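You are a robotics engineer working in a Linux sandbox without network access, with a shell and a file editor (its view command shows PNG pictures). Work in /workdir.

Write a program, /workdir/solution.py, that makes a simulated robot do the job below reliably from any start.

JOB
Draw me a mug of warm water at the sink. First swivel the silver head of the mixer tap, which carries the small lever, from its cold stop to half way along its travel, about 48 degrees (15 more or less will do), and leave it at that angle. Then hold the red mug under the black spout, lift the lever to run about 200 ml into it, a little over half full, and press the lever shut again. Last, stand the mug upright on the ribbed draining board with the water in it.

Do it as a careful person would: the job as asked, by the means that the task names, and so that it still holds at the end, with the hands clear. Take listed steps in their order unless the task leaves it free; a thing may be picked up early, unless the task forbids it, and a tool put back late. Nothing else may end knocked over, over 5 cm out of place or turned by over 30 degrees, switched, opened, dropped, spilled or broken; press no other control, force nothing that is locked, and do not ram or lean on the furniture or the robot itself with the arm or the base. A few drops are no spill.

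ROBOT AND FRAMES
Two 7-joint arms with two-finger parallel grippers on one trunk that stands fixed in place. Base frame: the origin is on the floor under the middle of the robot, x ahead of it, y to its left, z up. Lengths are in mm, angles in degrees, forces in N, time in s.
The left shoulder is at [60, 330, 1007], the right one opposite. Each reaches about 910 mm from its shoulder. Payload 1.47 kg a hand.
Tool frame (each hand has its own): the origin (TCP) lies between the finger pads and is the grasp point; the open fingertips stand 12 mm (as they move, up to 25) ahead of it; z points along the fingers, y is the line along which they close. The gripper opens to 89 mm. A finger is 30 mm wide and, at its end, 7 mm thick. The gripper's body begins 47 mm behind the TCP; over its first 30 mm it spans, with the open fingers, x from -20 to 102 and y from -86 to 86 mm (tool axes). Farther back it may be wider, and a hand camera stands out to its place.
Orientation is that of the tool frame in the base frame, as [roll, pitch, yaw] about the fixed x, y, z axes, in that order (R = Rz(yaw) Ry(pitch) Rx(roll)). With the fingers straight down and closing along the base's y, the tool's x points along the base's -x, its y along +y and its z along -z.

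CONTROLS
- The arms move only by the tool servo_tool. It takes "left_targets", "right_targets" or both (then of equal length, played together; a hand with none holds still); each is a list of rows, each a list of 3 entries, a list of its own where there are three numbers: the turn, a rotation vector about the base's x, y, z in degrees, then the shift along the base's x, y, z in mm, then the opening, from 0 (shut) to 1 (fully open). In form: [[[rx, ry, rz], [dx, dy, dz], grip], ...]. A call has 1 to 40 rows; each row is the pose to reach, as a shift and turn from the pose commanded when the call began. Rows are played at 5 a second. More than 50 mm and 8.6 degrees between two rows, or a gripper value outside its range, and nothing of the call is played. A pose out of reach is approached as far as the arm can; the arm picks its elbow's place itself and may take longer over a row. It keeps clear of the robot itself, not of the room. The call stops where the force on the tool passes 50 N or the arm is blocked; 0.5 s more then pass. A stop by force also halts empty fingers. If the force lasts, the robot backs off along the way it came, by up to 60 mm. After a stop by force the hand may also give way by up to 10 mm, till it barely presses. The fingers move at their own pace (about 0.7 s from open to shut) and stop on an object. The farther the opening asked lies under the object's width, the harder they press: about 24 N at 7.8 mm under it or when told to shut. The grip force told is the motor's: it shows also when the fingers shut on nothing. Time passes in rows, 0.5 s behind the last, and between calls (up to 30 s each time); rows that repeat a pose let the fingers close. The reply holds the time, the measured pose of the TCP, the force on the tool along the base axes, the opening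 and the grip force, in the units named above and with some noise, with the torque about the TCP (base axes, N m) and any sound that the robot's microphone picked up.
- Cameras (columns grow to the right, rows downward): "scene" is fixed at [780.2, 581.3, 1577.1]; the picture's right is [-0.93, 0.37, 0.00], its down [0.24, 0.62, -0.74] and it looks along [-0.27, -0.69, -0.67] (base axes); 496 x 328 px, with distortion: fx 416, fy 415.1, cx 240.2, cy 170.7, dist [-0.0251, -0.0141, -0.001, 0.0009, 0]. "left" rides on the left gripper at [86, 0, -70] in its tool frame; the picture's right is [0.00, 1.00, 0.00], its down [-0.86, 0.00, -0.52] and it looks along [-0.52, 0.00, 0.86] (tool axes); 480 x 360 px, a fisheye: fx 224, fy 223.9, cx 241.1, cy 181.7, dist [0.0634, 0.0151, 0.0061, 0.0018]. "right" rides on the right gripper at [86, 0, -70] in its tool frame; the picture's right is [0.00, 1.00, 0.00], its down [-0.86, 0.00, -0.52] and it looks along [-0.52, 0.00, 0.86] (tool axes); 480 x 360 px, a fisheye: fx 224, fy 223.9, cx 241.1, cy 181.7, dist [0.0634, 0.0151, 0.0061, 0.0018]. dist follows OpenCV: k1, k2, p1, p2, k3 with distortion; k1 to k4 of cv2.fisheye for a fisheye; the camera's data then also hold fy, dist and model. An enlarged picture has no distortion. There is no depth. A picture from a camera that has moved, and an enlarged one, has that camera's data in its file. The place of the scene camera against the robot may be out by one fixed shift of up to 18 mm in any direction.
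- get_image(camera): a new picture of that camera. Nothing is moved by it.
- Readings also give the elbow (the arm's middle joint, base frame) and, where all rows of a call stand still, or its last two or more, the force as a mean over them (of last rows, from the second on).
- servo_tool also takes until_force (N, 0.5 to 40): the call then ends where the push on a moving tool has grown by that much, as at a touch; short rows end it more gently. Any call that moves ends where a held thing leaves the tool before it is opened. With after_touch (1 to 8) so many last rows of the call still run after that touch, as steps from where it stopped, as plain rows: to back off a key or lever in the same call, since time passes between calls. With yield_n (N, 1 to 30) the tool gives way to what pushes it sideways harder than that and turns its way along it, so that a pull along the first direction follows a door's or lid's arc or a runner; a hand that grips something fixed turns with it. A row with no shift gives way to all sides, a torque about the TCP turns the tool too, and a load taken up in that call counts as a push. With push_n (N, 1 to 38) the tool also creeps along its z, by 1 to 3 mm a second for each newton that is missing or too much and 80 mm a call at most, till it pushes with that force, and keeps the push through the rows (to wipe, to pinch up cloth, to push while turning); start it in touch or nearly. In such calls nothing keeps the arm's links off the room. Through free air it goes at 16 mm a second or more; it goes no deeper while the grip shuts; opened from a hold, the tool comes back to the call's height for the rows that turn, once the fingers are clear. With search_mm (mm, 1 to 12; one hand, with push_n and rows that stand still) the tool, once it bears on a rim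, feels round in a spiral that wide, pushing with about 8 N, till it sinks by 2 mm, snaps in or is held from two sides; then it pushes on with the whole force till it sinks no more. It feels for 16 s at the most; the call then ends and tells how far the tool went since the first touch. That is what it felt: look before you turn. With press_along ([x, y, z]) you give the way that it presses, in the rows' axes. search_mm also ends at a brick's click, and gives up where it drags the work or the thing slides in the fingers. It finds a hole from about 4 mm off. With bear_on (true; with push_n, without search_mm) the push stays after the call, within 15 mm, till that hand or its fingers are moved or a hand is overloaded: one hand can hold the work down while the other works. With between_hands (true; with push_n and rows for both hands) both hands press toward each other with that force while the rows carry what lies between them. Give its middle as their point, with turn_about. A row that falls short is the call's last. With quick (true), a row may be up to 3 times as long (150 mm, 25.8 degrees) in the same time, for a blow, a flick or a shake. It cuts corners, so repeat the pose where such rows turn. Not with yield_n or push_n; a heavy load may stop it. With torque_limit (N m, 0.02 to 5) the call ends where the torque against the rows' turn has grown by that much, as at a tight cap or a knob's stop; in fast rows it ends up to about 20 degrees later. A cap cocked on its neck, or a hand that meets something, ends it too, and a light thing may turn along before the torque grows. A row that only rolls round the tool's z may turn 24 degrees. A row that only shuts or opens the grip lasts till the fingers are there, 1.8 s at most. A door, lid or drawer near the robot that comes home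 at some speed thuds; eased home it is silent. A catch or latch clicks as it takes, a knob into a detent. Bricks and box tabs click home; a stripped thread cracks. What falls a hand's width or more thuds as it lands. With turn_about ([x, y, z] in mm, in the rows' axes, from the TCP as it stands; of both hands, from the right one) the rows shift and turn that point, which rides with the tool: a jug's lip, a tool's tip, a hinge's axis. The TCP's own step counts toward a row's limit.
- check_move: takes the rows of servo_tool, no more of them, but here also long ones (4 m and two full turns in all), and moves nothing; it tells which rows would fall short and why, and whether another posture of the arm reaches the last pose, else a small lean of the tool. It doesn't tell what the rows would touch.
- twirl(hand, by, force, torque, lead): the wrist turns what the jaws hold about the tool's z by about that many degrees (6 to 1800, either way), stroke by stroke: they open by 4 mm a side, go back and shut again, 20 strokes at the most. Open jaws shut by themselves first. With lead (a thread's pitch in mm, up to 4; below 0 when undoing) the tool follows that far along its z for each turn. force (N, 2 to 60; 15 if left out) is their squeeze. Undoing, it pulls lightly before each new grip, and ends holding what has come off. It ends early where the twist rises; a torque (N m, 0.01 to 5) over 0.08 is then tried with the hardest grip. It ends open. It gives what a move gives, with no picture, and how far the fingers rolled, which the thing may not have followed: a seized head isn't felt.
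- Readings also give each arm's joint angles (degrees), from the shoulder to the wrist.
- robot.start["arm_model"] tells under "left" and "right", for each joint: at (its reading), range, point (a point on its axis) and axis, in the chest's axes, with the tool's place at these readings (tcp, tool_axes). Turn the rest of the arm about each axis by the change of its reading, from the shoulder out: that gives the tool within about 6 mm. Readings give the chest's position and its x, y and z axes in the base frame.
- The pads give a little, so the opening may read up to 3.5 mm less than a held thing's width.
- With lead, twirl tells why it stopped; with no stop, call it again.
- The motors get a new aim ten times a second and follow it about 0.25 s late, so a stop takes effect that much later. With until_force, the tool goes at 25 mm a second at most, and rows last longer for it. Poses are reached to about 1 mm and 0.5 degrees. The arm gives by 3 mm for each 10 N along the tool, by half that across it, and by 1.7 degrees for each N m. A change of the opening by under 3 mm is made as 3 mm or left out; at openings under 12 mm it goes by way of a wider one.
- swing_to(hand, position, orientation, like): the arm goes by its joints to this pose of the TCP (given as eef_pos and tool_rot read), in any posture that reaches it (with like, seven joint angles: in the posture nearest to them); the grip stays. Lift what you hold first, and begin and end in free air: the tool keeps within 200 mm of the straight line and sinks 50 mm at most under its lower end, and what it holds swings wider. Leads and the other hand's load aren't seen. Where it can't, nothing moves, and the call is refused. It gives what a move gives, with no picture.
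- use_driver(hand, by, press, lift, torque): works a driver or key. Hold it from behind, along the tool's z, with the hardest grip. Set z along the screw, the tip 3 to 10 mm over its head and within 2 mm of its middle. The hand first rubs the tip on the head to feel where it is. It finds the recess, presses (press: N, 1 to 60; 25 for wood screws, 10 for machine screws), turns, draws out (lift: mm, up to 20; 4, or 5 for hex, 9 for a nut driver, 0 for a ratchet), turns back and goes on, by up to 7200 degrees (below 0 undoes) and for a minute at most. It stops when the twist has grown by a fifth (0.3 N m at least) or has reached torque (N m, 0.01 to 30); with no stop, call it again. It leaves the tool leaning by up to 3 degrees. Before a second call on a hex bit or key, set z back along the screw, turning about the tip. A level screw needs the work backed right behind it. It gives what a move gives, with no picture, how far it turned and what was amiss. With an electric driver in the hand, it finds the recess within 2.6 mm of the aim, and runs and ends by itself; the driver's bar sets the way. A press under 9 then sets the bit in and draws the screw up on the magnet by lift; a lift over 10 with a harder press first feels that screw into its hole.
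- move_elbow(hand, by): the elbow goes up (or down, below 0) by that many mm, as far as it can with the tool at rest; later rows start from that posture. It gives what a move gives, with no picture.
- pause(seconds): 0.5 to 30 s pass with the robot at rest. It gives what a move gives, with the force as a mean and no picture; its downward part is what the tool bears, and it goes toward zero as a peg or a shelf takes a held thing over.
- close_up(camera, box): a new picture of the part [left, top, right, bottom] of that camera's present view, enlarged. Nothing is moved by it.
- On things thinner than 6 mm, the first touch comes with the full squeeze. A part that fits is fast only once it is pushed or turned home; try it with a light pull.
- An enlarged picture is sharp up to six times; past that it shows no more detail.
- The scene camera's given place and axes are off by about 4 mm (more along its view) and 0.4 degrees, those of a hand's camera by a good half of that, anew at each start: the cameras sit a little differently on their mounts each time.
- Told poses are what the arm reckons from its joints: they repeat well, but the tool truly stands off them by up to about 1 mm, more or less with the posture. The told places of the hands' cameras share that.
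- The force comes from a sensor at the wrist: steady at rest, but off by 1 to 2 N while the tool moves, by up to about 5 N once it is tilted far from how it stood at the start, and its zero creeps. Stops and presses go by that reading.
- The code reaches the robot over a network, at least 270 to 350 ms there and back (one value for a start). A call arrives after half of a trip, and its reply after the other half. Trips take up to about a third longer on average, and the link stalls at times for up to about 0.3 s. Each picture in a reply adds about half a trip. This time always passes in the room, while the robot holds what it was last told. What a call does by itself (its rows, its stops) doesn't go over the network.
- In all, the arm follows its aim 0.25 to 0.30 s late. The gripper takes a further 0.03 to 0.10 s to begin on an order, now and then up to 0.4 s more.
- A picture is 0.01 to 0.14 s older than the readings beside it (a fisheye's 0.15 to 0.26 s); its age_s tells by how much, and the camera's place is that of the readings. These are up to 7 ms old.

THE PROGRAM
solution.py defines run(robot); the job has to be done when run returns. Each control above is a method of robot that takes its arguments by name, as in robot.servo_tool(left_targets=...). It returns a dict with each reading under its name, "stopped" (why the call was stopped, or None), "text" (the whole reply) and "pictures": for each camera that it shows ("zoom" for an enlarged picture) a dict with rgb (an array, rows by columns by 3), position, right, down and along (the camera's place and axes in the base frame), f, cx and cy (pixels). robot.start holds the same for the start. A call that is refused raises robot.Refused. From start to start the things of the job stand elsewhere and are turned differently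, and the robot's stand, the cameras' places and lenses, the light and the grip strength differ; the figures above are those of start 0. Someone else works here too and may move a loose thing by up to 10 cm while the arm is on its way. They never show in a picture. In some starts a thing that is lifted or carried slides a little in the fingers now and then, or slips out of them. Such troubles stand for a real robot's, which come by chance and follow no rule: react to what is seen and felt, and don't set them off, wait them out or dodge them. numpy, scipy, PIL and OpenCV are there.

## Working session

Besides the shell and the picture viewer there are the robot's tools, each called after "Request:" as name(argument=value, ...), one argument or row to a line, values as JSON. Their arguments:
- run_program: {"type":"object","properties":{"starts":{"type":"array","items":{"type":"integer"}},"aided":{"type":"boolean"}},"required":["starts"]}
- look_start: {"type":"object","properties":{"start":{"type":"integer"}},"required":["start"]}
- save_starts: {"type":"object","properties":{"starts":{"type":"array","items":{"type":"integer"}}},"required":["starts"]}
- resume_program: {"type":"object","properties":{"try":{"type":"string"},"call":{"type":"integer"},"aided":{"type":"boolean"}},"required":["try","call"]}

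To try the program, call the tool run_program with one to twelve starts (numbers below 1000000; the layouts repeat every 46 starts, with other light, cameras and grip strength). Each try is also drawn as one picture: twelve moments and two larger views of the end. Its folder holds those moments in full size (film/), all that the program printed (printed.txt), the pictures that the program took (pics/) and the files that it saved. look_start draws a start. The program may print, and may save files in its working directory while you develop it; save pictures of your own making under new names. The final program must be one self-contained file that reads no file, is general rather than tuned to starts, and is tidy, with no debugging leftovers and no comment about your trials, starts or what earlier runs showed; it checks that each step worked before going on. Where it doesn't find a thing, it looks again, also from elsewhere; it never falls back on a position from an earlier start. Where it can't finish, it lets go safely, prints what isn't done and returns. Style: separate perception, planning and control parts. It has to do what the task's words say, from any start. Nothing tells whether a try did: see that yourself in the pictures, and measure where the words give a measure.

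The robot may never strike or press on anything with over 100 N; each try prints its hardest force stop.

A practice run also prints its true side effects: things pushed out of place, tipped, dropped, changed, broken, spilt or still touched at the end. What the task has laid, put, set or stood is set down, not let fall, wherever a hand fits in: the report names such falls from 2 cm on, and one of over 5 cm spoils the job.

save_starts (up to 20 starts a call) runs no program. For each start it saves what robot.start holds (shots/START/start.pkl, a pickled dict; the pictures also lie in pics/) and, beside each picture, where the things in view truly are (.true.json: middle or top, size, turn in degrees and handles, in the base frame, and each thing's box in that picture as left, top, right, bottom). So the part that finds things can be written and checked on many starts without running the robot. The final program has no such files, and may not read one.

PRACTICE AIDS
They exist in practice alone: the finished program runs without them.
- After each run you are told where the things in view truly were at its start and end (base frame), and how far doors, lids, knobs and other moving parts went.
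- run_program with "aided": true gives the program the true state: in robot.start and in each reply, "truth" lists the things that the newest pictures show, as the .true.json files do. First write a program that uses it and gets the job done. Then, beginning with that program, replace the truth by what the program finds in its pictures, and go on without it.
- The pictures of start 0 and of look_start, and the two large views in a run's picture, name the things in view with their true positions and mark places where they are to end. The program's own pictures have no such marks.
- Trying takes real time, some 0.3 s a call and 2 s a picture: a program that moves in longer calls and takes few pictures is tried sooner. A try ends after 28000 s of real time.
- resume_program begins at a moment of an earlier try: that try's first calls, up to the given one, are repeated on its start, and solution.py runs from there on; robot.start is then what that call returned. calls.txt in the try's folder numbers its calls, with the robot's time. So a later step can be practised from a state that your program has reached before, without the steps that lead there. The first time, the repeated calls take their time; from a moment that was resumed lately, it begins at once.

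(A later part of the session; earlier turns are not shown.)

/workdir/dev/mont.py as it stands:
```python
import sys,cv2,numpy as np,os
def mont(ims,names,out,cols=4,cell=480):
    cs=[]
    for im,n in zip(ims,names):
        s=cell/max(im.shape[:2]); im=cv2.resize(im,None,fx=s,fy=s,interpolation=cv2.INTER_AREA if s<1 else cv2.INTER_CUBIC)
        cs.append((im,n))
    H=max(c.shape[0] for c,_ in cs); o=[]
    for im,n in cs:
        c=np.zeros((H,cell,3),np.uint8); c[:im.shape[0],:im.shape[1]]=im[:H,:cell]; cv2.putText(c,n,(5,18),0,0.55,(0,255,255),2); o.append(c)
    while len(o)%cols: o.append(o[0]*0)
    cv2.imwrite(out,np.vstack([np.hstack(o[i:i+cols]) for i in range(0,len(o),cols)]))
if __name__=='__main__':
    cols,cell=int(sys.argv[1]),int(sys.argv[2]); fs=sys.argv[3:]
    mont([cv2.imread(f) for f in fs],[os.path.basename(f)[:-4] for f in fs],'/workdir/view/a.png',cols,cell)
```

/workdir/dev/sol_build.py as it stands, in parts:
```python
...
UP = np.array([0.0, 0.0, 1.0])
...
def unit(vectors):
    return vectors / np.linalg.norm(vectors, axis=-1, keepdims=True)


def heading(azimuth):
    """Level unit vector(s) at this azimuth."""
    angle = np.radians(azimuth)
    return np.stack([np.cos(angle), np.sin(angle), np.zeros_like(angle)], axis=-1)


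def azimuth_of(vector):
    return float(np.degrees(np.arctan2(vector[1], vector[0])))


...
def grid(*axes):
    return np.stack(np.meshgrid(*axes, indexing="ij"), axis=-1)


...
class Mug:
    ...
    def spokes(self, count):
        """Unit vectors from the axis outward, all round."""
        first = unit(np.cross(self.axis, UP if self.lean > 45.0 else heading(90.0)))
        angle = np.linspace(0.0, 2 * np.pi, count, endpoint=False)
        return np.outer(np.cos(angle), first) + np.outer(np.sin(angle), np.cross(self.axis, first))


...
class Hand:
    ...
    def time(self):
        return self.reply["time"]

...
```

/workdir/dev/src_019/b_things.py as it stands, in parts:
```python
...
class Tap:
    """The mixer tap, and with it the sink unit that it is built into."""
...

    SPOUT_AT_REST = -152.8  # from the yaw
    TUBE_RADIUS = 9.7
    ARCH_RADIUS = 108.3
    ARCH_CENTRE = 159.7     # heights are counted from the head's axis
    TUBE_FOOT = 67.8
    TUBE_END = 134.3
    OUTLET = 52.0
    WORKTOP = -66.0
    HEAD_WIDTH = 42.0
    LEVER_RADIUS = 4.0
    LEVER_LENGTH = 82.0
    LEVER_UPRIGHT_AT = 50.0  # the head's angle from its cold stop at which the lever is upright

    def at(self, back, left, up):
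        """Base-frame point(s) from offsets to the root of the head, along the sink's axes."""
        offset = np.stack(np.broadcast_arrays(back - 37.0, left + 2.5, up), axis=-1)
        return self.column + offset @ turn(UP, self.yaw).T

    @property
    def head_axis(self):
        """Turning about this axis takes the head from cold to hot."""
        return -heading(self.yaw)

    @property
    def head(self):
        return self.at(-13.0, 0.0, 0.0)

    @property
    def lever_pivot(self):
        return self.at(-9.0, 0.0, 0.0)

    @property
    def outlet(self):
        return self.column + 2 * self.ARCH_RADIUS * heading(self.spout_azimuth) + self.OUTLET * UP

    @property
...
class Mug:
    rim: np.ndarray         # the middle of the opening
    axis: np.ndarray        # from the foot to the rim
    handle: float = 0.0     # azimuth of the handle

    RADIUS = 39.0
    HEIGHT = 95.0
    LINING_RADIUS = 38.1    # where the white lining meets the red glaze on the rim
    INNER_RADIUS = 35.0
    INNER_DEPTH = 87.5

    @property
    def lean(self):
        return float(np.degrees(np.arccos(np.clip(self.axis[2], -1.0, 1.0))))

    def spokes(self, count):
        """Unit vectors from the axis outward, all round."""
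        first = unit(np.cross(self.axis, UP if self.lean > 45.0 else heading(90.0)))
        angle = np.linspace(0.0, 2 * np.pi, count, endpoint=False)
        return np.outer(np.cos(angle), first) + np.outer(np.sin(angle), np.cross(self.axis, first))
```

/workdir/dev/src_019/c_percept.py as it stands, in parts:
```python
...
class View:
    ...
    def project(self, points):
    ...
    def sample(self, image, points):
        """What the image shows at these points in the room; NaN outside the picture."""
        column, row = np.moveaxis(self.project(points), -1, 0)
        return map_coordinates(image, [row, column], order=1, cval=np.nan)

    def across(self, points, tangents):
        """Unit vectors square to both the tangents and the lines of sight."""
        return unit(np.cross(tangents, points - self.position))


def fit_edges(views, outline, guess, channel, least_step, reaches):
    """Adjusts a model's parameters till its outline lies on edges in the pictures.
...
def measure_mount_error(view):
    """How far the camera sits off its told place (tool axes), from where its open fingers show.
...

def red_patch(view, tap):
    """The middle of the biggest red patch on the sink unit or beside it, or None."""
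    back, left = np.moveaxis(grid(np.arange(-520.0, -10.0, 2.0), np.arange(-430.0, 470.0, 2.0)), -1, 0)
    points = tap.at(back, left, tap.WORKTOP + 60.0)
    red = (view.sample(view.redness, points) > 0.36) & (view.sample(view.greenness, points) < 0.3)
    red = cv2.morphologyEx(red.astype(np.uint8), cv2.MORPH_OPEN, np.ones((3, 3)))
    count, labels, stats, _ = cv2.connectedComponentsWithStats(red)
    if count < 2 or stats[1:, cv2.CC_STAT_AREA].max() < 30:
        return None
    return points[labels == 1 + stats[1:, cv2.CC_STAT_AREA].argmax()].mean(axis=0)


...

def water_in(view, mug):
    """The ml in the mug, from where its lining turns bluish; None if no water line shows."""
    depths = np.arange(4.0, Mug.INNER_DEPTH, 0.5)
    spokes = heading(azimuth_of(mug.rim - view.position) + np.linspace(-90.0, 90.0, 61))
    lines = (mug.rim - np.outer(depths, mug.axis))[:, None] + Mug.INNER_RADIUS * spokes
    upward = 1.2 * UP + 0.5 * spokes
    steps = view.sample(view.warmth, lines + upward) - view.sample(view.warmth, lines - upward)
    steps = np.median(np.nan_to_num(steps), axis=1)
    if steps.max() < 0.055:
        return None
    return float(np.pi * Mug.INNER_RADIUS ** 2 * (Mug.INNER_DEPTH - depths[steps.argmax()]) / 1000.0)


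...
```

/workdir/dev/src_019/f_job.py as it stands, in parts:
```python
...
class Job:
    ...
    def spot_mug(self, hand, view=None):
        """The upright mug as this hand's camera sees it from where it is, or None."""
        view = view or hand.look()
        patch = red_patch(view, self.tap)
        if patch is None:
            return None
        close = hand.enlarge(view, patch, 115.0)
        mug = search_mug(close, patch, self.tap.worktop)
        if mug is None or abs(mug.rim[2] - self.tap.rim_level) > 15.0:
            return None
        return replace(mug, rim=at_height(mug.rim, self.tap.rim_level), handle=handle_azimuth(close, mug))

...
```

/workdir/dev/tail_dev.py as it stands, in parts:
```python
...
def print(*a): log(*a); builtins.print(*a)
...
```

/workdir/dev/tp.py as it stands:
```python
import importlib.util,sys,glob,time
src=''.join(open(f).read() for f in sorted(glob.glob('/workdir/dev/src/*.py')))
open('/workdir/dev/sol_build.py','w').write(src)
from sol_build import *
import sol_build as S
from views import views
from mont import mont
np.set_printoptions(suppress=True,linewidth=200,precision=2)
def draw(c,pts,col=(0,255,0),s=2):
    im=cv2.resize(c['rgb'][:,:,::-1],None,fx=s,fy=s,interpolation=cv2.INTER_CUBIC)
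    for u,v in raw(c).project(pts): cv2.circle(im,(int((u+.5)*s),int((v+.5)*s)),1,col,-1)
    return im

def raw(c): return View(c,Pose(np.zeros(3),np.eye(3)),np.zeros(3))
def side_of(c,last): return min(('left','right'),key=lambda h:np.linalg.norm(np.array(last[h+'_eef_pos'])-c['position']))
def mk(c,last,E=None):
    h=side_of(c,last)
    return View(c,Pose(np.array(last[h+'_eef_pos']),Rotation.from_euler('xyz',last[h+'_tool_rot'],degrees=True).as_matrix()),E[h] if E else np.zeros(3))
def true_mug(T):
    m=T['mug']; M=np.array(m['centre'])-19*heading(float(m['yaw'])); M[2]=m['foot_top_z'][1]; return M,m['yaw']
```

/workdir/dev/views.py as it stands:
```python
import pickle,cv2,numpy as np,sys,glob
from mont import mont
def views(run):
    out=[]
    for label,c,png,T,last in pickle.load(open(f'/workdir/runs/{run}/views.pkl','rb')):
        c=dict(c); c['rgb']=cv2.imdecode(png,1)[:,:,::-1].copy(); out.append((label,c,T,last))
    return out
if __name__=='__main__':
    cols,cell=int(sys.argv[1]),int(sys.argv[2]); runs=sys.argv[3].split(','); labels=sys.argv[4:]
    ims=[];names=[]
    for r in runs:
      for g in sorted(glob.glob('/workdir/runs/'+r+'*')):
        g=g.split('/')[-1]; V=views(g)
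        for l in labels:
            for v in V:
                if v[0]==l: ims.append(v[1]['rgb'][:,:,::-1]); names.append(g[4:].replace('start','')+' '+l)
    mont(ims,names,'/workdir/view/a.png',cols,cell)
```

```bash
cd /workdir/dev; python - <<'E'
import re
def sub(f,a,b):
    s=open(f).read(); assert s.count(a)==1,(f,a,s.count(a)); open(f,'w').write(s.replace(a,b))
B='src/b_things.py'; C='src/c_percept.py'
sub(B,"    WORKTOP = -66.0\n","    WORKTOP = -66.0\n    BOWL_FLOOR = -202.0\n")
sub(B,'''    @property
    def lean(self):''','''    @property
    def middle(self):
        return self.rim - self.HEIGHT / 2 * self.axis

    @property
    def foot(self):
        return self.rim - self.HEIGHT * self.axis

    @property
    def lean(self):''')
sub(C,'''def red_patch(view, tap):
    """The middle of the biggest red patch on the sink unit or beside it, or None."""
    back, left = np.moveaxis(grid(np.arange(-520.0, -10.0, 2.0), np.arange(-430.0, 470.0, 2.0)), -1, 0)
    points = tap.at(back, left, tap.WORKTOP + 60.0)
''','''def red_patch(view, tap, up):
    """The middle of the biggest red patch on or beside the sink unit, at this height; or None."""
    back, left = np.moveaxis(grid(np.arange(-520.0, -10.0, 2.0), np.arange(-430.0, 470.0, 2.0)), -1, 0)
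    points = tap.at(back, left, up)
''')
sub(C,'''def water_in(view, mug):''','''def wall_outline(mug, view):
    """The edge of what shows of a mug's red wall, and the ways from it into the red."""
    side = view.across(mug.middle, mug.axis)
    angle = np.linspace(-1.2, 1.2, 12)
    arc = np.outer(np.sin(angle), side) + np.outer(np.cos(angle), np.cross(mug.axis, side))
    flank = np.linspace(mug.foot + 8.0 * mug.axis, mug.rim - 8.0 * mug.axis, 12)
    points = [flank + Mug.RADIUS * side, flank - Mug.RADIUS * side,
              mug.foot + Mug.RADIUS * arc, mug.rim + Mug.RADIUS * arc]
    return np.vstack(points), np.repeat([-side, side, mug.axis, -mug.axis], 12, axis=0)


def search_lying_mug(views, tap):
    """Finds a mug that lies on its side in the bowl, or gives None. Its ends may be mixed up."""
    def lying(parameters):
        axis = unit(heading(parameters[3]) + parameters[4] / 50.0 * UP)
        return Mug(parameters[:3] + Mug.HEIGHT / 2 * axis, axis)

    patches = [red_patch(view, tap, tap.BOWL_FLOOR + Mug.RADIUS) for view in views]
    patches = [patch for patch in patches if patch is not None]
    if not patches:
        return None
    near = np.median(patches, axis=0)
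    shifts = grid(np.arange(-60.0, 61.0, 4.0), np.arange(-60.0, 61.0, 4.0), [0.0]).reshape(-1, 1, 3)
    best_score, best = -1.0, None
    for azimuth in np.arange(0.0, 180.0, 10.0):
        scores = 0.0
        for view in views:
            points, inward = wall_outline(lying(np.r_[near, azimuth, 0.0]), view)
            inside, outside = (view.sample(view.redness, shifts + points + way * inward) for way in (6.0, -6.0))
            scores += np.nan_to_num(inside - outside).mean(axis=1)
        if scores.max() > best_score:
            best_score, best = scores.max(), np.r_[near + shifts[scores.argmax(), 0], azimuth, 0.0]
    parameters, support = fit_edges(views, lambda trial, view: wall_outline(lying(trial), view),
                                    best, "redness", 0.05, (12.0, 7.0, 4.0, 3.0))
    print(round(support,2),end=' ')
    return lying(parameters) if support > 0.45 else None


def end_warmth(view, end):
    """How warm in colour an end of the mug is: the bare clay of its foot is warmer than its lining."""
    return float(np.median(view.sample(view.warmth, end)))


def water_in(view, mug):''')
sub('src/f_job.py',"patch = red_patch(view, self.tap)","patch = red_patch(view, self.tap, self.tap.WORKTOP + 60.0)")
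E
cat > t_ly1.py <<'E'
from tp import *
def true_lying(m):
    c=np.array(m['centre']); H=np.array(m['handles'][0]); d=H-c
    return c,d
ims=[];names=[]
for s in range(6,12):
    V=views(f'018_start{s}'); T=V[-1][2]
    K=np.array(T['tap heat knob']['pivot']); tap=Tap(K+[37,-2.5,0],0.0,-152.8)
    first=[v for v in V if v[0].endswith('r')][0]; E={'right':measure_mount_error(mk(first[1],first[3]))}
    W=[v for v in V[-6:] if v[0].endswith('r')]; vs=[mk(c,last,E) for l,c,T_,last in W]
    t=time.time(); m=search_lying_mug(vs,tap)
    c,d=true_lying(T['mug']); h=unit(d-m.axis*(d@m.axis))
    print(s,'%.1fs'%(time.time()-t),m.middle,m.axis,'true mid',c-19*h,'true sign',np.sign(d@m.axis),round(d@m.axis,1))
    for (l,c,_,last),v in zip(W,vs):
        p,_=wall_outline(m,v); im=cv2.resize(c['rgb'][:,:,::-1],None,fx=3,fy=3,interpolation=cv2.INTER_CUBIC)
        for u,w in v.project(p): cv2.circle(im,(int((u+.5)*3),int((w+.5)*3)),1,(0,255,0),-1)
        u,w=(v.project(m.middle)*3).astype(int); u=np.clip(u,150,1440-150); w=np.clip(w,150,1080-150)
        ims.append(im[w-150:w+150,u-150:u+150]); names.append(f'{s} {l}')
mont(ims,names,'/workdir/view/a.png',6,250)
E
python t_ly1.py
```

```text
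0.81 6 0.5s [ 601.06 -308.26  758.15] [-0.16  0.98 -0.06] true mid [ 602.91 -307.69  762.41] true sign -1.0 -6.7Traceback (most recent call last):
  File "/workdir/dev/t_ly1.py", line 10, in <module>
    W=[v for v in V[-6:] if v[0].endswith('r')]; vs=[mk(c,last,E) for l,c,T_,last in W]
                                                     ~~^^^^^^^^^^
  File "/workdir/dev/tp.py", line 18, in mk
    return View(c,Pose(np.array(last[h+'_eef_pos']),Rotation.from_euler('xyz',last[h+'_tool_rot'],degrees=True).as_matrix()),E[h] if E else np.zeros(3))
  File "/workdir/dev/sol_build.py", line 207, in __init__
    self.correct(mount_error)
    ~~~~~~~~~~~~^^^^^^^^^^^^^
  File "/workdir/dev/sol_build.py", line 221, in correct
    self.position = self.told_position + self.tool.axes @ mount_error
                                         ~~~~~~~~~~~~~~~^~~~~~~~~~~~~
ValueError: matmul: Input operand 1 does not have enough dimensions (has 0, gufunc core with signature (n?,k),(k,m?)->(n?,m?) requires 1)
```

View /workdir/view/a.png

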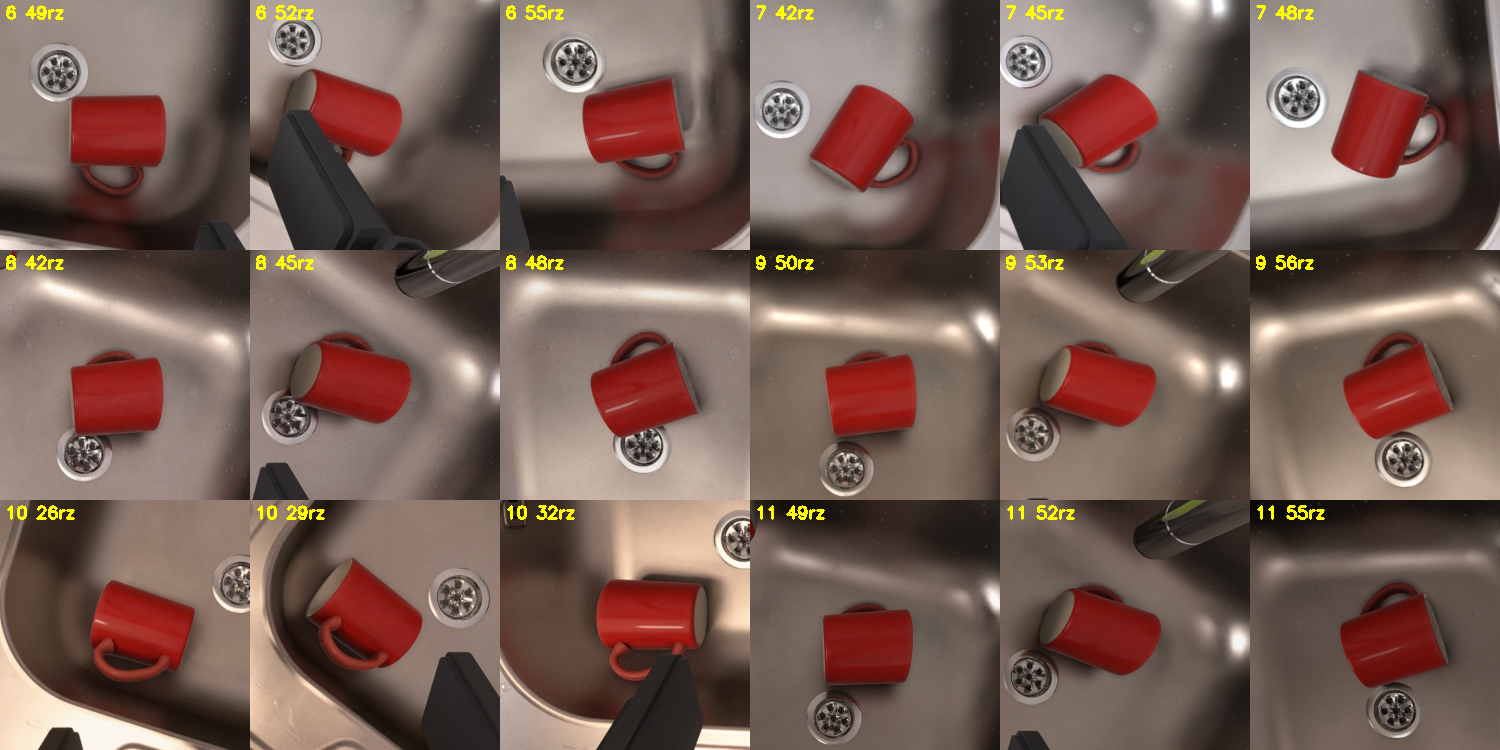

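```bash
cd /workdir/dev; python - <<'E'
s=open('t_ly1.py').read()
s=s.replace("first=[v for v in V if v[0].endswith('r')][0]; E={'right':measure_mount_error(mk(first[1],first[3]))}","Es=[measure_mount_error(mk(v[1],v[3])) for v in V if v[0].endswith('r') and v[3]['right_finger_gap']>88.4]; E={'right':[e for e in Es if e is not None][0]}")
s=s.replace("    for (l,c,_,last),v in zip(W,vs):","""    sg=np.sign(d@m.axis)
    for v in vs:
        for nm,e,n in (('rim',m.middle+sg*47.5*m.axis,sg*m.axis),('foot',m.middle-sg*47.5*m.axis,-sg*m.axis)):
            ob=np.degrees(np.arcsin(unit(v.position-e)@n))
            if ob>6: print('    ',nm,'oblique %.0f'%ob,'warmth %.2f'%end_warmth(v,e+15*m.spokes(12)),'green %.2f'%np.median(v.sample(v.greenness,e+15*m.spokes(12))))
    for (l,c,_,last),v in zip(W,vs):""")
open('t_ly1.py','w').write(s)
E
python t_ly1.py
```

```text
0.81 6 0.5s [ 601.06 -308.26  758.15] [-0.16  0.98 -0.06] true mid [ 602.91 -307.69  762.41] true sign -1.0 -6.7
     foot oblique 21 warmth 0.23 green 0.10
0.81 7 0.5s [ 527.45 -380.12  756.03] [-0.87  0.48 -0.06] true mid [ 526.68 -377.77  762.73] true sign -1.0 -6.4
     foot oblique 17 warmth 0.15 green 0.07
     rim oblique 6 warmth 0.12 green 0.02
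0.82 8 0.5s [ 678.4  -201.55  756.34] [-0.36  0.93 -0.06] true mid [ 673.97 -200.56  762.54] true sign -1.0 -6.3
     foot oblique 19 warmth 0.31 green 0.12
     rim oblique 8 warmth 0.21 green 0.04
0.81 9 0.5s [ 643.96 -309.23  757.6 ] [-0.2   0.98 -0.05] true mid [ 640.32 -308.89  762.63] true sign -1.0 -5.2
     foot oblique 18 warmth 0.33 green 0.14
     rim oblique 9 warmth 0.28 green 0.10
0.74 10 0.5s [527.93 -97.04 763.5 ] [0.01 0.98 0.19] true mid [ 527.35 -100.82  765.74] true sign 1.0 9.3
     rim oblique 14 warmth 0.32 green 0.12
     foot oblique 9 warmth 0.37 green 0.13
0.85 11 0.5s [ 645.23 -257.14  758.97] [-0.23  0.97 -0.06] true mid [ 641.42 -253.48  762.59] true sign -1.0 -5.0
     foot oblique 19 warmth 0.30 green 0.13
     rim oblique 7 warmth 0.25 green 0.08
```

```bash
cd /workdir/dev; cat > t_ly2.py <<'E'
from tp import *
ims=[];names=[]
for s in range(6,12):
    V=views(f'018_start{s}'); T=V[-1][2]
    K=np.array(T['tap heat knob']['pivot']); tap=Tap(K+[37,-2.5,0],0.0,-152.8)
    Es=[measure_mount_error(mk(v[1],v[3])) for v in V if v[0].endswith('r') and v[3]['right_finger_gap']>88.4]; E={'right':[e for e in Es if e is not None][0]}
    W=[v for v in V[-6:] if v[0].endswith('r')]; vs=[mk(c,last,E) for l,c,T_,last in W]
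    m=search_lying_mug(vs,tap)
    c=np.array(T['mug']['centre']); d=np.array(T['mug']['handles'][0])-c; sg=np.sign(d@m.axis); ax=sg*m.axis; h=unit(d-ax*(d@ax))
    Z=[v for v in V[-6:] if v[0].endswith('z')]; zs=[mk(c_,last,E) for l,c_,T_,last in Z]
    def outl(p,view):
        axis=unit(heading(p[3])+p[4]/50*UP); rim=p[:3]+47.5*axis; foot=rim-p[7]*axis
        side=view.across(p[:3],axis); angle=np.linspace(-1.2,1.2,12)
        arc=np.outer(np.sin(angle),side)+np.outer(np.cos(angle),np.cross(axis,side))
        fl=np.linspace(foot+8*axis,rim-8*axis,12); r=np.linspace(p[5],p[6],12)[:,None]
        return np.vstack([fl+r*side,fl-r*side,foot+p[8]*arc,rim+p[6]*arc]),np.repeat([-side,side,axis,-axis],12,axis=0)
    p,sup=fit_edges(zs,outl,np.r_[m.middle,azimuth_of(ax),0,39,39,95,38],'redness',0.05,(7,4,3,2))
    print(s,'mid-true',p[:3]-(c-19*h),'slope',round(p[4]/50,3),'r foot,rim,len,footarc',p[5:],round(sup,2))
    if s in(6,8):
      for (l,c_,_,last),v in zip(Z,zs):
        pts,_=outl(p,v); im=c_['rgb'][:,:,::-1].copy()
        for u,w in v.project(pts): cv2.circle(im,(int(u+.5),int(w+.5)),1,(0,255,0),-1)
        u,w=v.project(p[:3]).astype(int); n=im.shape[0]//3; u=np.clip(u,n,im.shape[1]-n); w=np.clip(w,n,im.shape[0]-n)
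        ims.append(im[w-n:w+n,u-n:u+n]); names.append(f'{s} {l}')
mont(ims,names,'/workdir/view/a.png',3,400)
E
python t_ly2.py
```

```text
0.81 6 mid-true [-1.8   0.61 -0.99] slope 0.008 r foot,rim,len,footarc [37.8  39.65 94.94 33.82] 0.91
0.81 7 mid-true [-1.84  0.13  0.57] slope -0.007 r foot,rim,len,footarc [37.23 39.34 94.31 32.12] 0.99
0.82 8 mid-true [ 1.33 -0.64 -1.45] slope -0.001 r foot,rim,len,footarc [37.39 39.32 95.25 33.79] 1.0
0.81 9 mid-true [ 0.89  1.01 -1.05] slope -0.009 r foot,rim,len,footarc [37.37 39.45 95.13 33.4 ] 1.0
0.74 10 mid-true [ 1.73 -0.69  0.36] slope 0.088 r foot,rim,len,footarc [37.01 39.   95.5  31.36] 0.94
0.85 11 mid-true [ 1.48 -3.52 -1.32] slope 0.027 r foot,rim,len,footarc [37.46 39.47 94.91 36.07] 0.99
```

View /workdir/view/a.png

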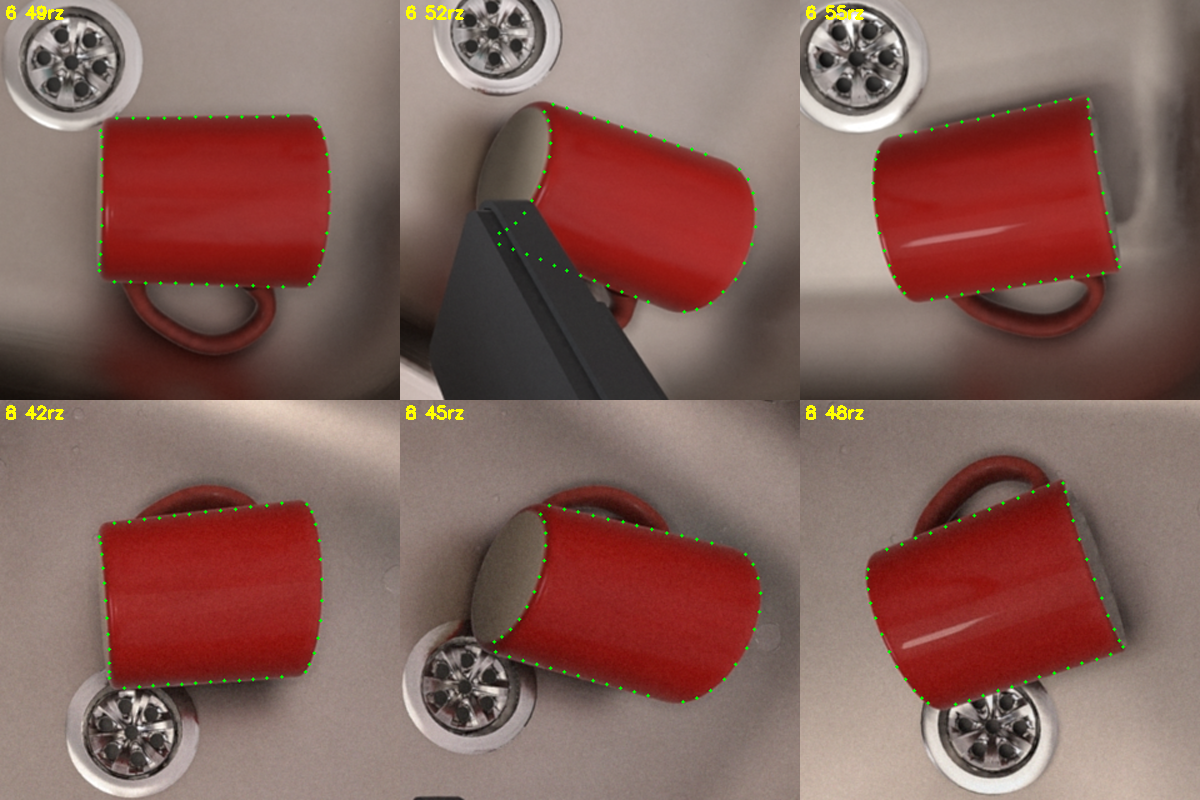

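```bash
cd /workdir/dev; python - <<'E'
import re
def sub(f,a,b):
    s=open(f).read(); assert s.count(a)==1,(f,a,s.count(a)); open(f,'w').write(s.replace(a,b))
B='src/b_things.py'; C='src/c_percept.py'
s=open(C).read(); i=s.index('def wall_outline'); j=s.index('def water_in')
s=s[:i]+'''def wall_outline(mug, view):
    """The edge of what shows of a lying mug's red wall, and the ways from it into the red."""
    side = view.across(mug.middle, mug.axis)
    angle = np.linspace(-1.2, 1.2, 12)
    arc = np.outer(np.sin(angle), side) + np.outer(np.cos(angle), np.cross(mug.axis, side))
    along = np.linspace(mug.foot + 8.0 * mug.axis, mug.rim - 8.0 * mug.axis, 12)
    aside = np.outer(np.linspace(Mug.RADIUS - Mug.TAPER, Mug.RADIUS, 12), side)
    points = [along + aside, along - aside, mug.foot + Mug.FOOT_RADIUS * arc, mug.rim + Mug.RADIUS * arc]
    return np.vstack(points), np.repeat([-side, side, mug.axis, -mug.axis], 12, axis=0)


def search_lying_mug(views, near):
    """Finds a mug that lies on its side near a point, or gives None. Its taper tells rim from foot."""
    def lying(parameters):
        axis = unit(heading(parameters[3]) + parameters[4] / 50.0 * UP)
        return Mug(parameters[:3] + Mug.HEIGHT / 2 * axis, axis)

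    def outline(parameters, view):
        return wall_outline(lying(parameters), view)

    steps = np.arange(-60.0, 61.0, 4.0)
    shifts = grid(steps, steps, [0.0]).reshape(-1, 1, 3)
    best_score, best = -np.inf, None
    for azimuth in np.arange(0.0, 180.0, 10.0):
        scores = 0.0
        for view in views:
            points, inward = outline(np.r_[near, azimuth, 0.0], view)
            inside, outside = (view.sample(view.redness, shifts + points + way * inward) for way in (6.0, -6.0))
            scores += np.nan_to_num(inside - outside).mean(axis=1)
        if scores.max() > best_score:
            best_score, best = scores.max(), np.r_[near + shifts[scores.argmax(), 0], azimuth, 0.0]
    fits = [fit_edges(views, outline, best + (0.0, 0.0, 0.0, half_turn, 0.0), "redness", 0.05, (12.0, 7.0, 4.0, 3.0))
            for half_turn in (0.0, 180.0)]
    parameters, support = max(fits, key=lambda fit: fit[1])
    print([round(f[1],2) for f in fits],end=' ')
    return lying(parameters) if support > 0.55 else None


'''+s[j:]
open(C,'w').write(s)
sub(B,"    HEIGHT = 95.0\n","    HEIGHT = 95.0\n    TAPER = 2.0             # by which the radius is smaller near the foot\n    FOOT_RADIUS = 33.0\n")
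E
cat > t_ly1.py <<'E'
from tp import *
for s in range(6,12):
    V=views(f'018_start{s}'); T=V[-1][2]
    K=np.array(T['tap heat knob']['pivot']); tap=Tap(K+[37,-2.5,0],0.0,-152.8)
    Es=[measure_mount_error(mk(v[1],v[3])) for v in V if v[0].endswith('r') and v[3]['right_finger_gap']>88.4]; E={'right':[e for e in Es if e is not None][0]}
    vs=[mk(c,last,E) for l,c,T_,last in V[-6:] if l.endswith('r')]; zs=[mk(c,last,E) for l,c,T_,last in V[-6:] if l.endswith('z')]
    near=np.median([red_patch(v,tap,tap.BOWL_FLOOR+39) for v in vs],axis=0)
    for name,w in (('whole',vs),('zoom',zs),('zoom2',zs[::2]),('zoom2',zs[:2])):
        m=search_lying_mug(w,near)
        c=np.array(T['mug']['centre']); d=np.array(T['mug']['handles'][0])-c; h=unit(d-m.axis*(d@m.axis))
        print(s,name,'err',m.middle-(c-19*h),m.axis,'sign ok',d@m.axis>0)
E
python t_ly1.py
```

```text
[0.81, 0.83] 6 whole err [-1.88  2.34 -0.91] [ 0.15 -0.99  0.  ] sign ok True
[0.83, 0.92] 6 zoom err [-1.73  1.09  0.29] [ 0.15 -0.99  0.01] sign ok True
[0.89, 0.99] 6 zoom2 err [-1.63  1.16  1.53] [ 0.15 -0.99  0.  ] sign ok True
[0.79, 0.86] 6 zoom2 err [-1.53  0.44 -0.88] [ 0.16 -0.99  0.01] sign ok True
[0.88, 0.9] 7 whole err [-1.25 -0.2  -2.81] [ 0.86 -0.5  -0.  ] sign ok True
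[0.94, 0.99] 7 zoom err [-1.81  0.1   0.49] [ 0.87 -0.5  -0.  ] sign ok True
[0.95, 0.98] 7 zoom2 err [-1.9   0.17 -0.4 ] [ 0.87 -0.5  -0.  ] sign ok True
[0.96, 1.0] 7 zoom2 err [-2.29  0.56  1.23] [ 0.87 -0.5  -0.01] sign ok True
[0.83, 0.86] 8 whole err [ 2.24  1.44 -2.53] [ 0.38 -0.93 -0.  ] sign ok True
[0.96, 0.99] 8 zoom err [ 0.68  0.32 -0.31] [ 0.38 -0.93 -0.  ] sign ok True
[0.96, 0.98] 8 zoom2 err [0.59 0.62 0.06] [ 0.38 -0.93 -0.01] sign ok True
[0.98, 0.99] 8 zoom2 err [ 0.86  0.17 -0.78] [ 0.38 -0.93  0.  ] sign ok True
[0.83, 0.87] 9 whole err [ 1.61  2.77 -1.65] [ 0.23 -0.97 -0.01] sign ok True
[0.95, 0.99] 9 zoom err [ 0.45  1.95 -0.24] [ 0.22 -0.97 -0.01] sign ok True
[0.96, 0.99] 9 zoom2 err [0.18 1.94 0.79] [ 0.22 -0.97 -0.02] sign ok True
[0.99, 0.99] 9 zoom2 err [ 1.65 -4.41 -0.24] [-0.16  0.98 -0.12] sign ok False
[0.83, 0.76] 10 whole err [1.34 1.76 0.78] [-0.01  0.99  0.13] sign ok True
[0.92, 0.85] 10 zoom err [1.94 0.34 0.18] [-0.   1.   0.1] sign ok True
[0.93, 0.89] 10 zoom2 err [ 1.84  0.68 -0.18] [0.   0.99 0.12] sign ok True
[0.91, 0.85] 10 zoom2 err [1.93 0.5  0.9 ] [-0.   1.   0.1] sign ok True
[0.85, 0.88] 11 whole err [ 1.62 -0.91 -0.79] [ 0.26 -0.97 -0.  ] sign ok True
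[0.94, 0.99] 11 zoom err [ 0.33 -1.86  0.82] [ 0.27 -0.96 -0.  ] sign ok True
[0.95, 1.0] 11 zoom2 err [ 0.51 -1.8   0.99] [ 0.26 -0.96 -0.  ] sign ok True
[0.97, 0.99] 11 zoom2 err [ 0.23 -2.11  0.52] [ 0.27 -0.96  0.  ] sign ok True
```

```bash
cd /workdir/dev; python - <<'E'
def sub(f,a,b):
    s=open(f).read(); assert s.count(a)==1,(f,a,s.count(a)); open(f,'w').write(s.replace(a,b))
B='src/b_things.py'; C='src/c_percept.py'
s=open(C).read(); i=s.index('def wall_outline'); j=s.index('def water_in')
s=s[:i]+'''def lying_axis(azimuth, slope):
    return unit(heading(azimuth) + np.radians(slope) * UP)


def wall_outline(parameters, view):
    """The edge of what shows of a lying mug's red wall, and the ways from it into the red.

    The parameters are its middle, the azimuth and slope of its axis, and how it widens along
    that axis: 1 toward the rim, -1 toward the foot.
    """
    middle, axis, widening = parameters[:3], lying_axis(*parameters[3:5]), parameters[5]
    side = view.across(middle, axis)
    shares = np.linspace(-1.0, 1.0, 12)[:, None]
    along = middle + 40.0 * shares * axis
    aside = (38.3 + widening * shares) * side
    arc = np.sin(1.2 * shares) * side + np.cos(1.2 * shares) * np.cross(axis, side)
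    ends = [middle + way * Mug.HEIGHT / 2 * axis + (36.3 + 3.0 * way * widening) * arc for way in (-1.0, 1.0)]
    return np.vstack([along + aside, along - aside, *ends]), np.repeat([-side, side, axis, -axis], 12, axis=0)


def search_lying_mug(views, near):
    """Finds a mug that lies on its side near a point, or gives None."""
    steps = np.arange(-60.0, 61.0, 4.0)
    shifts = grid(steps, steps, [0.0]).reshape(-1, 1, 3)
    best_score, best = -np.inf, None
    for azimuth in np.arange(0.0, 180.0, 10.0):
        scores = 0.0
        for view in views:
            points, inward = wall_outline(np.r_[near, azimuth, 0.0, 0.0], view)
            inside, outside = (view.sample(view.redness, shifts + points + way * inward) for way in (6.0, -6.0))
            scores += np.nan_to_num(inside - outside).mean(axis=1)
        if scores.max() > best_score:
            best_score, best = scores.max(), np.r_[near + shifts[scores.argmax(), 0], azimuth, 0.0, 0.0]
    parameters, support = fit_edges(views, wall_outline, best, "redness", 0.05, (12.0, 7.0, 4.0, 3.0))
    print('sup %.2f widening %.2f'%(support,parameters[5]),end=' ')
    axis = lying_axis(*parameters[3:5]) * np.sign(parameters[5])
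    return Mug(parameters[:3] + Mug.HEIGHT / 2 * axis, axis) if support > 0.55 else None


'''+s[j:]
open(C,'w').write(s)
sub(B,"    TAPER = 2.0             # by which the radius is smaller near the foot\n    FOOT_RADIUS = 33.0\n","")
sub(B,'''    @property
    def foot(self):
        return self.rim - self.HEIGHT * self.axis

''','')
E
python t_ly1.py
```

```text
sup 0.83 widening -0.96 6 whole err [-1.92  2.18 -1.26] [ 0.15 -0.99  0.01] sign ok True
sup 0.92 widening -0.92 6 zoom err [-1.78  0.89 -0.11] [ 0.15 -0.99  0.01] sign ok True
sup 0.99 widening -0.90 6 zoom2 err [-1.66  0.99  0.93] [ 0.15 -0.99  0.01] sign ok True
sup 0.89 widening -0.88 6 zoom2 err [-1.57  0.17 -1.35] [ 0.16 -0.99  0.02] sign ok True
sup 0.89 widening -0.92 7 whole err [-1.04 -0.58 -3.33] [ 0.87 -0.5   0.  ] sign ok True
sup 0.99 widening -0.78 7 zoom err [-1.34 -0.25 -0.07] [ 0.87 -0.49  0.01] sign ok True
sup 0.98 widening -0.77 7 zoom2 err [-1.33 -0.19 -0.97] [ 0.87 -0.49  0.01] sign ok True
sup 1.00 widening -0.65 7 zoom2 err [-1.39 -0.12  0.66] [ 0.87 -0.49  0.02] sign ok True
sup 0.86 widening -0.94 8 whole err [ 2.48  1.25 -3.06] [ 0.37 -0.93  0.  ] sign ok True
sup 0.99 widening -0.92 8 zoom err [ 1.    0.1  -0.81] [ 0.37 -0.93  0.  ] sign ok True
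sup 0.98 widening -0.81 8 zoom2 err [ 0.96  0.17 -0.4 ] [ 0.37 -0.93 -0.  ] sign ok True
sup 0.99 widening -0.92 8 zoom2 err [ 1.23 -0.36 -1.17] [ 0.37 -0.93  0.02] sign ok True
sup 0.88 widening -0.81 9 whole err [ 1.81  2.37 -1.78] [ 0.22 -0.98 -0.01] sign ok True
sup 0.99 widening -0.85 9 zoom err [ 0.75  1.46 -0.67] [ 0.22 -0.98  0.  ] sign ok True
sup 0.99 widening -0.65 9 zoom2 err [0.51 1.14 0.24] [ 0.22 -0.98  0.  ] sign ok True
sup 1.00 widening -0.91 9 zoom2 err [ 1.4   0.94 -1.99] [ 0.22 -0.98  0.01] sign ok True
sup 0.81 widening 1.42 10 whole err [1.12 1.4  0.18] [-0.01  0.99  0.1 ] sign ok True
sup 0.92 widening 1.12 10 zoom err [ 1.83  0.3  -0.39] [-0.    1.    0.09] sign ok True
sup 0.94 widening 0.85 10 zoom2 err [ 1.66  0.92 -0.6 ] [0.   0.99 0.13] sign ok True
sup 0.90 widening 1.13 10 zoom2 err [1.88 0.35 0.13] [-0.    1.    0.08] sign ok True
sup 0.90 widening -0.91 11 whole err [ 2.01 -1.37 -1.02] [ 0.26 -0.97  0.01] sign ok True
sup 0.99 widening -0.89 11 zoom err [ 0.66 -2.27  0.38] [ 0.26 -0.96  0.01] sign ok True
sup 1.00 widening -0.86 11 zoom2 err [ 0.83 -2.1   0.46] [ 0.26 -0.97  0.01] sign ok True
sup 1.00 widening -0.78 11 zoom2 err [ 0.8  -3.21  0.05] [ 0.25 -0.97  0.03] sign ok True
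```

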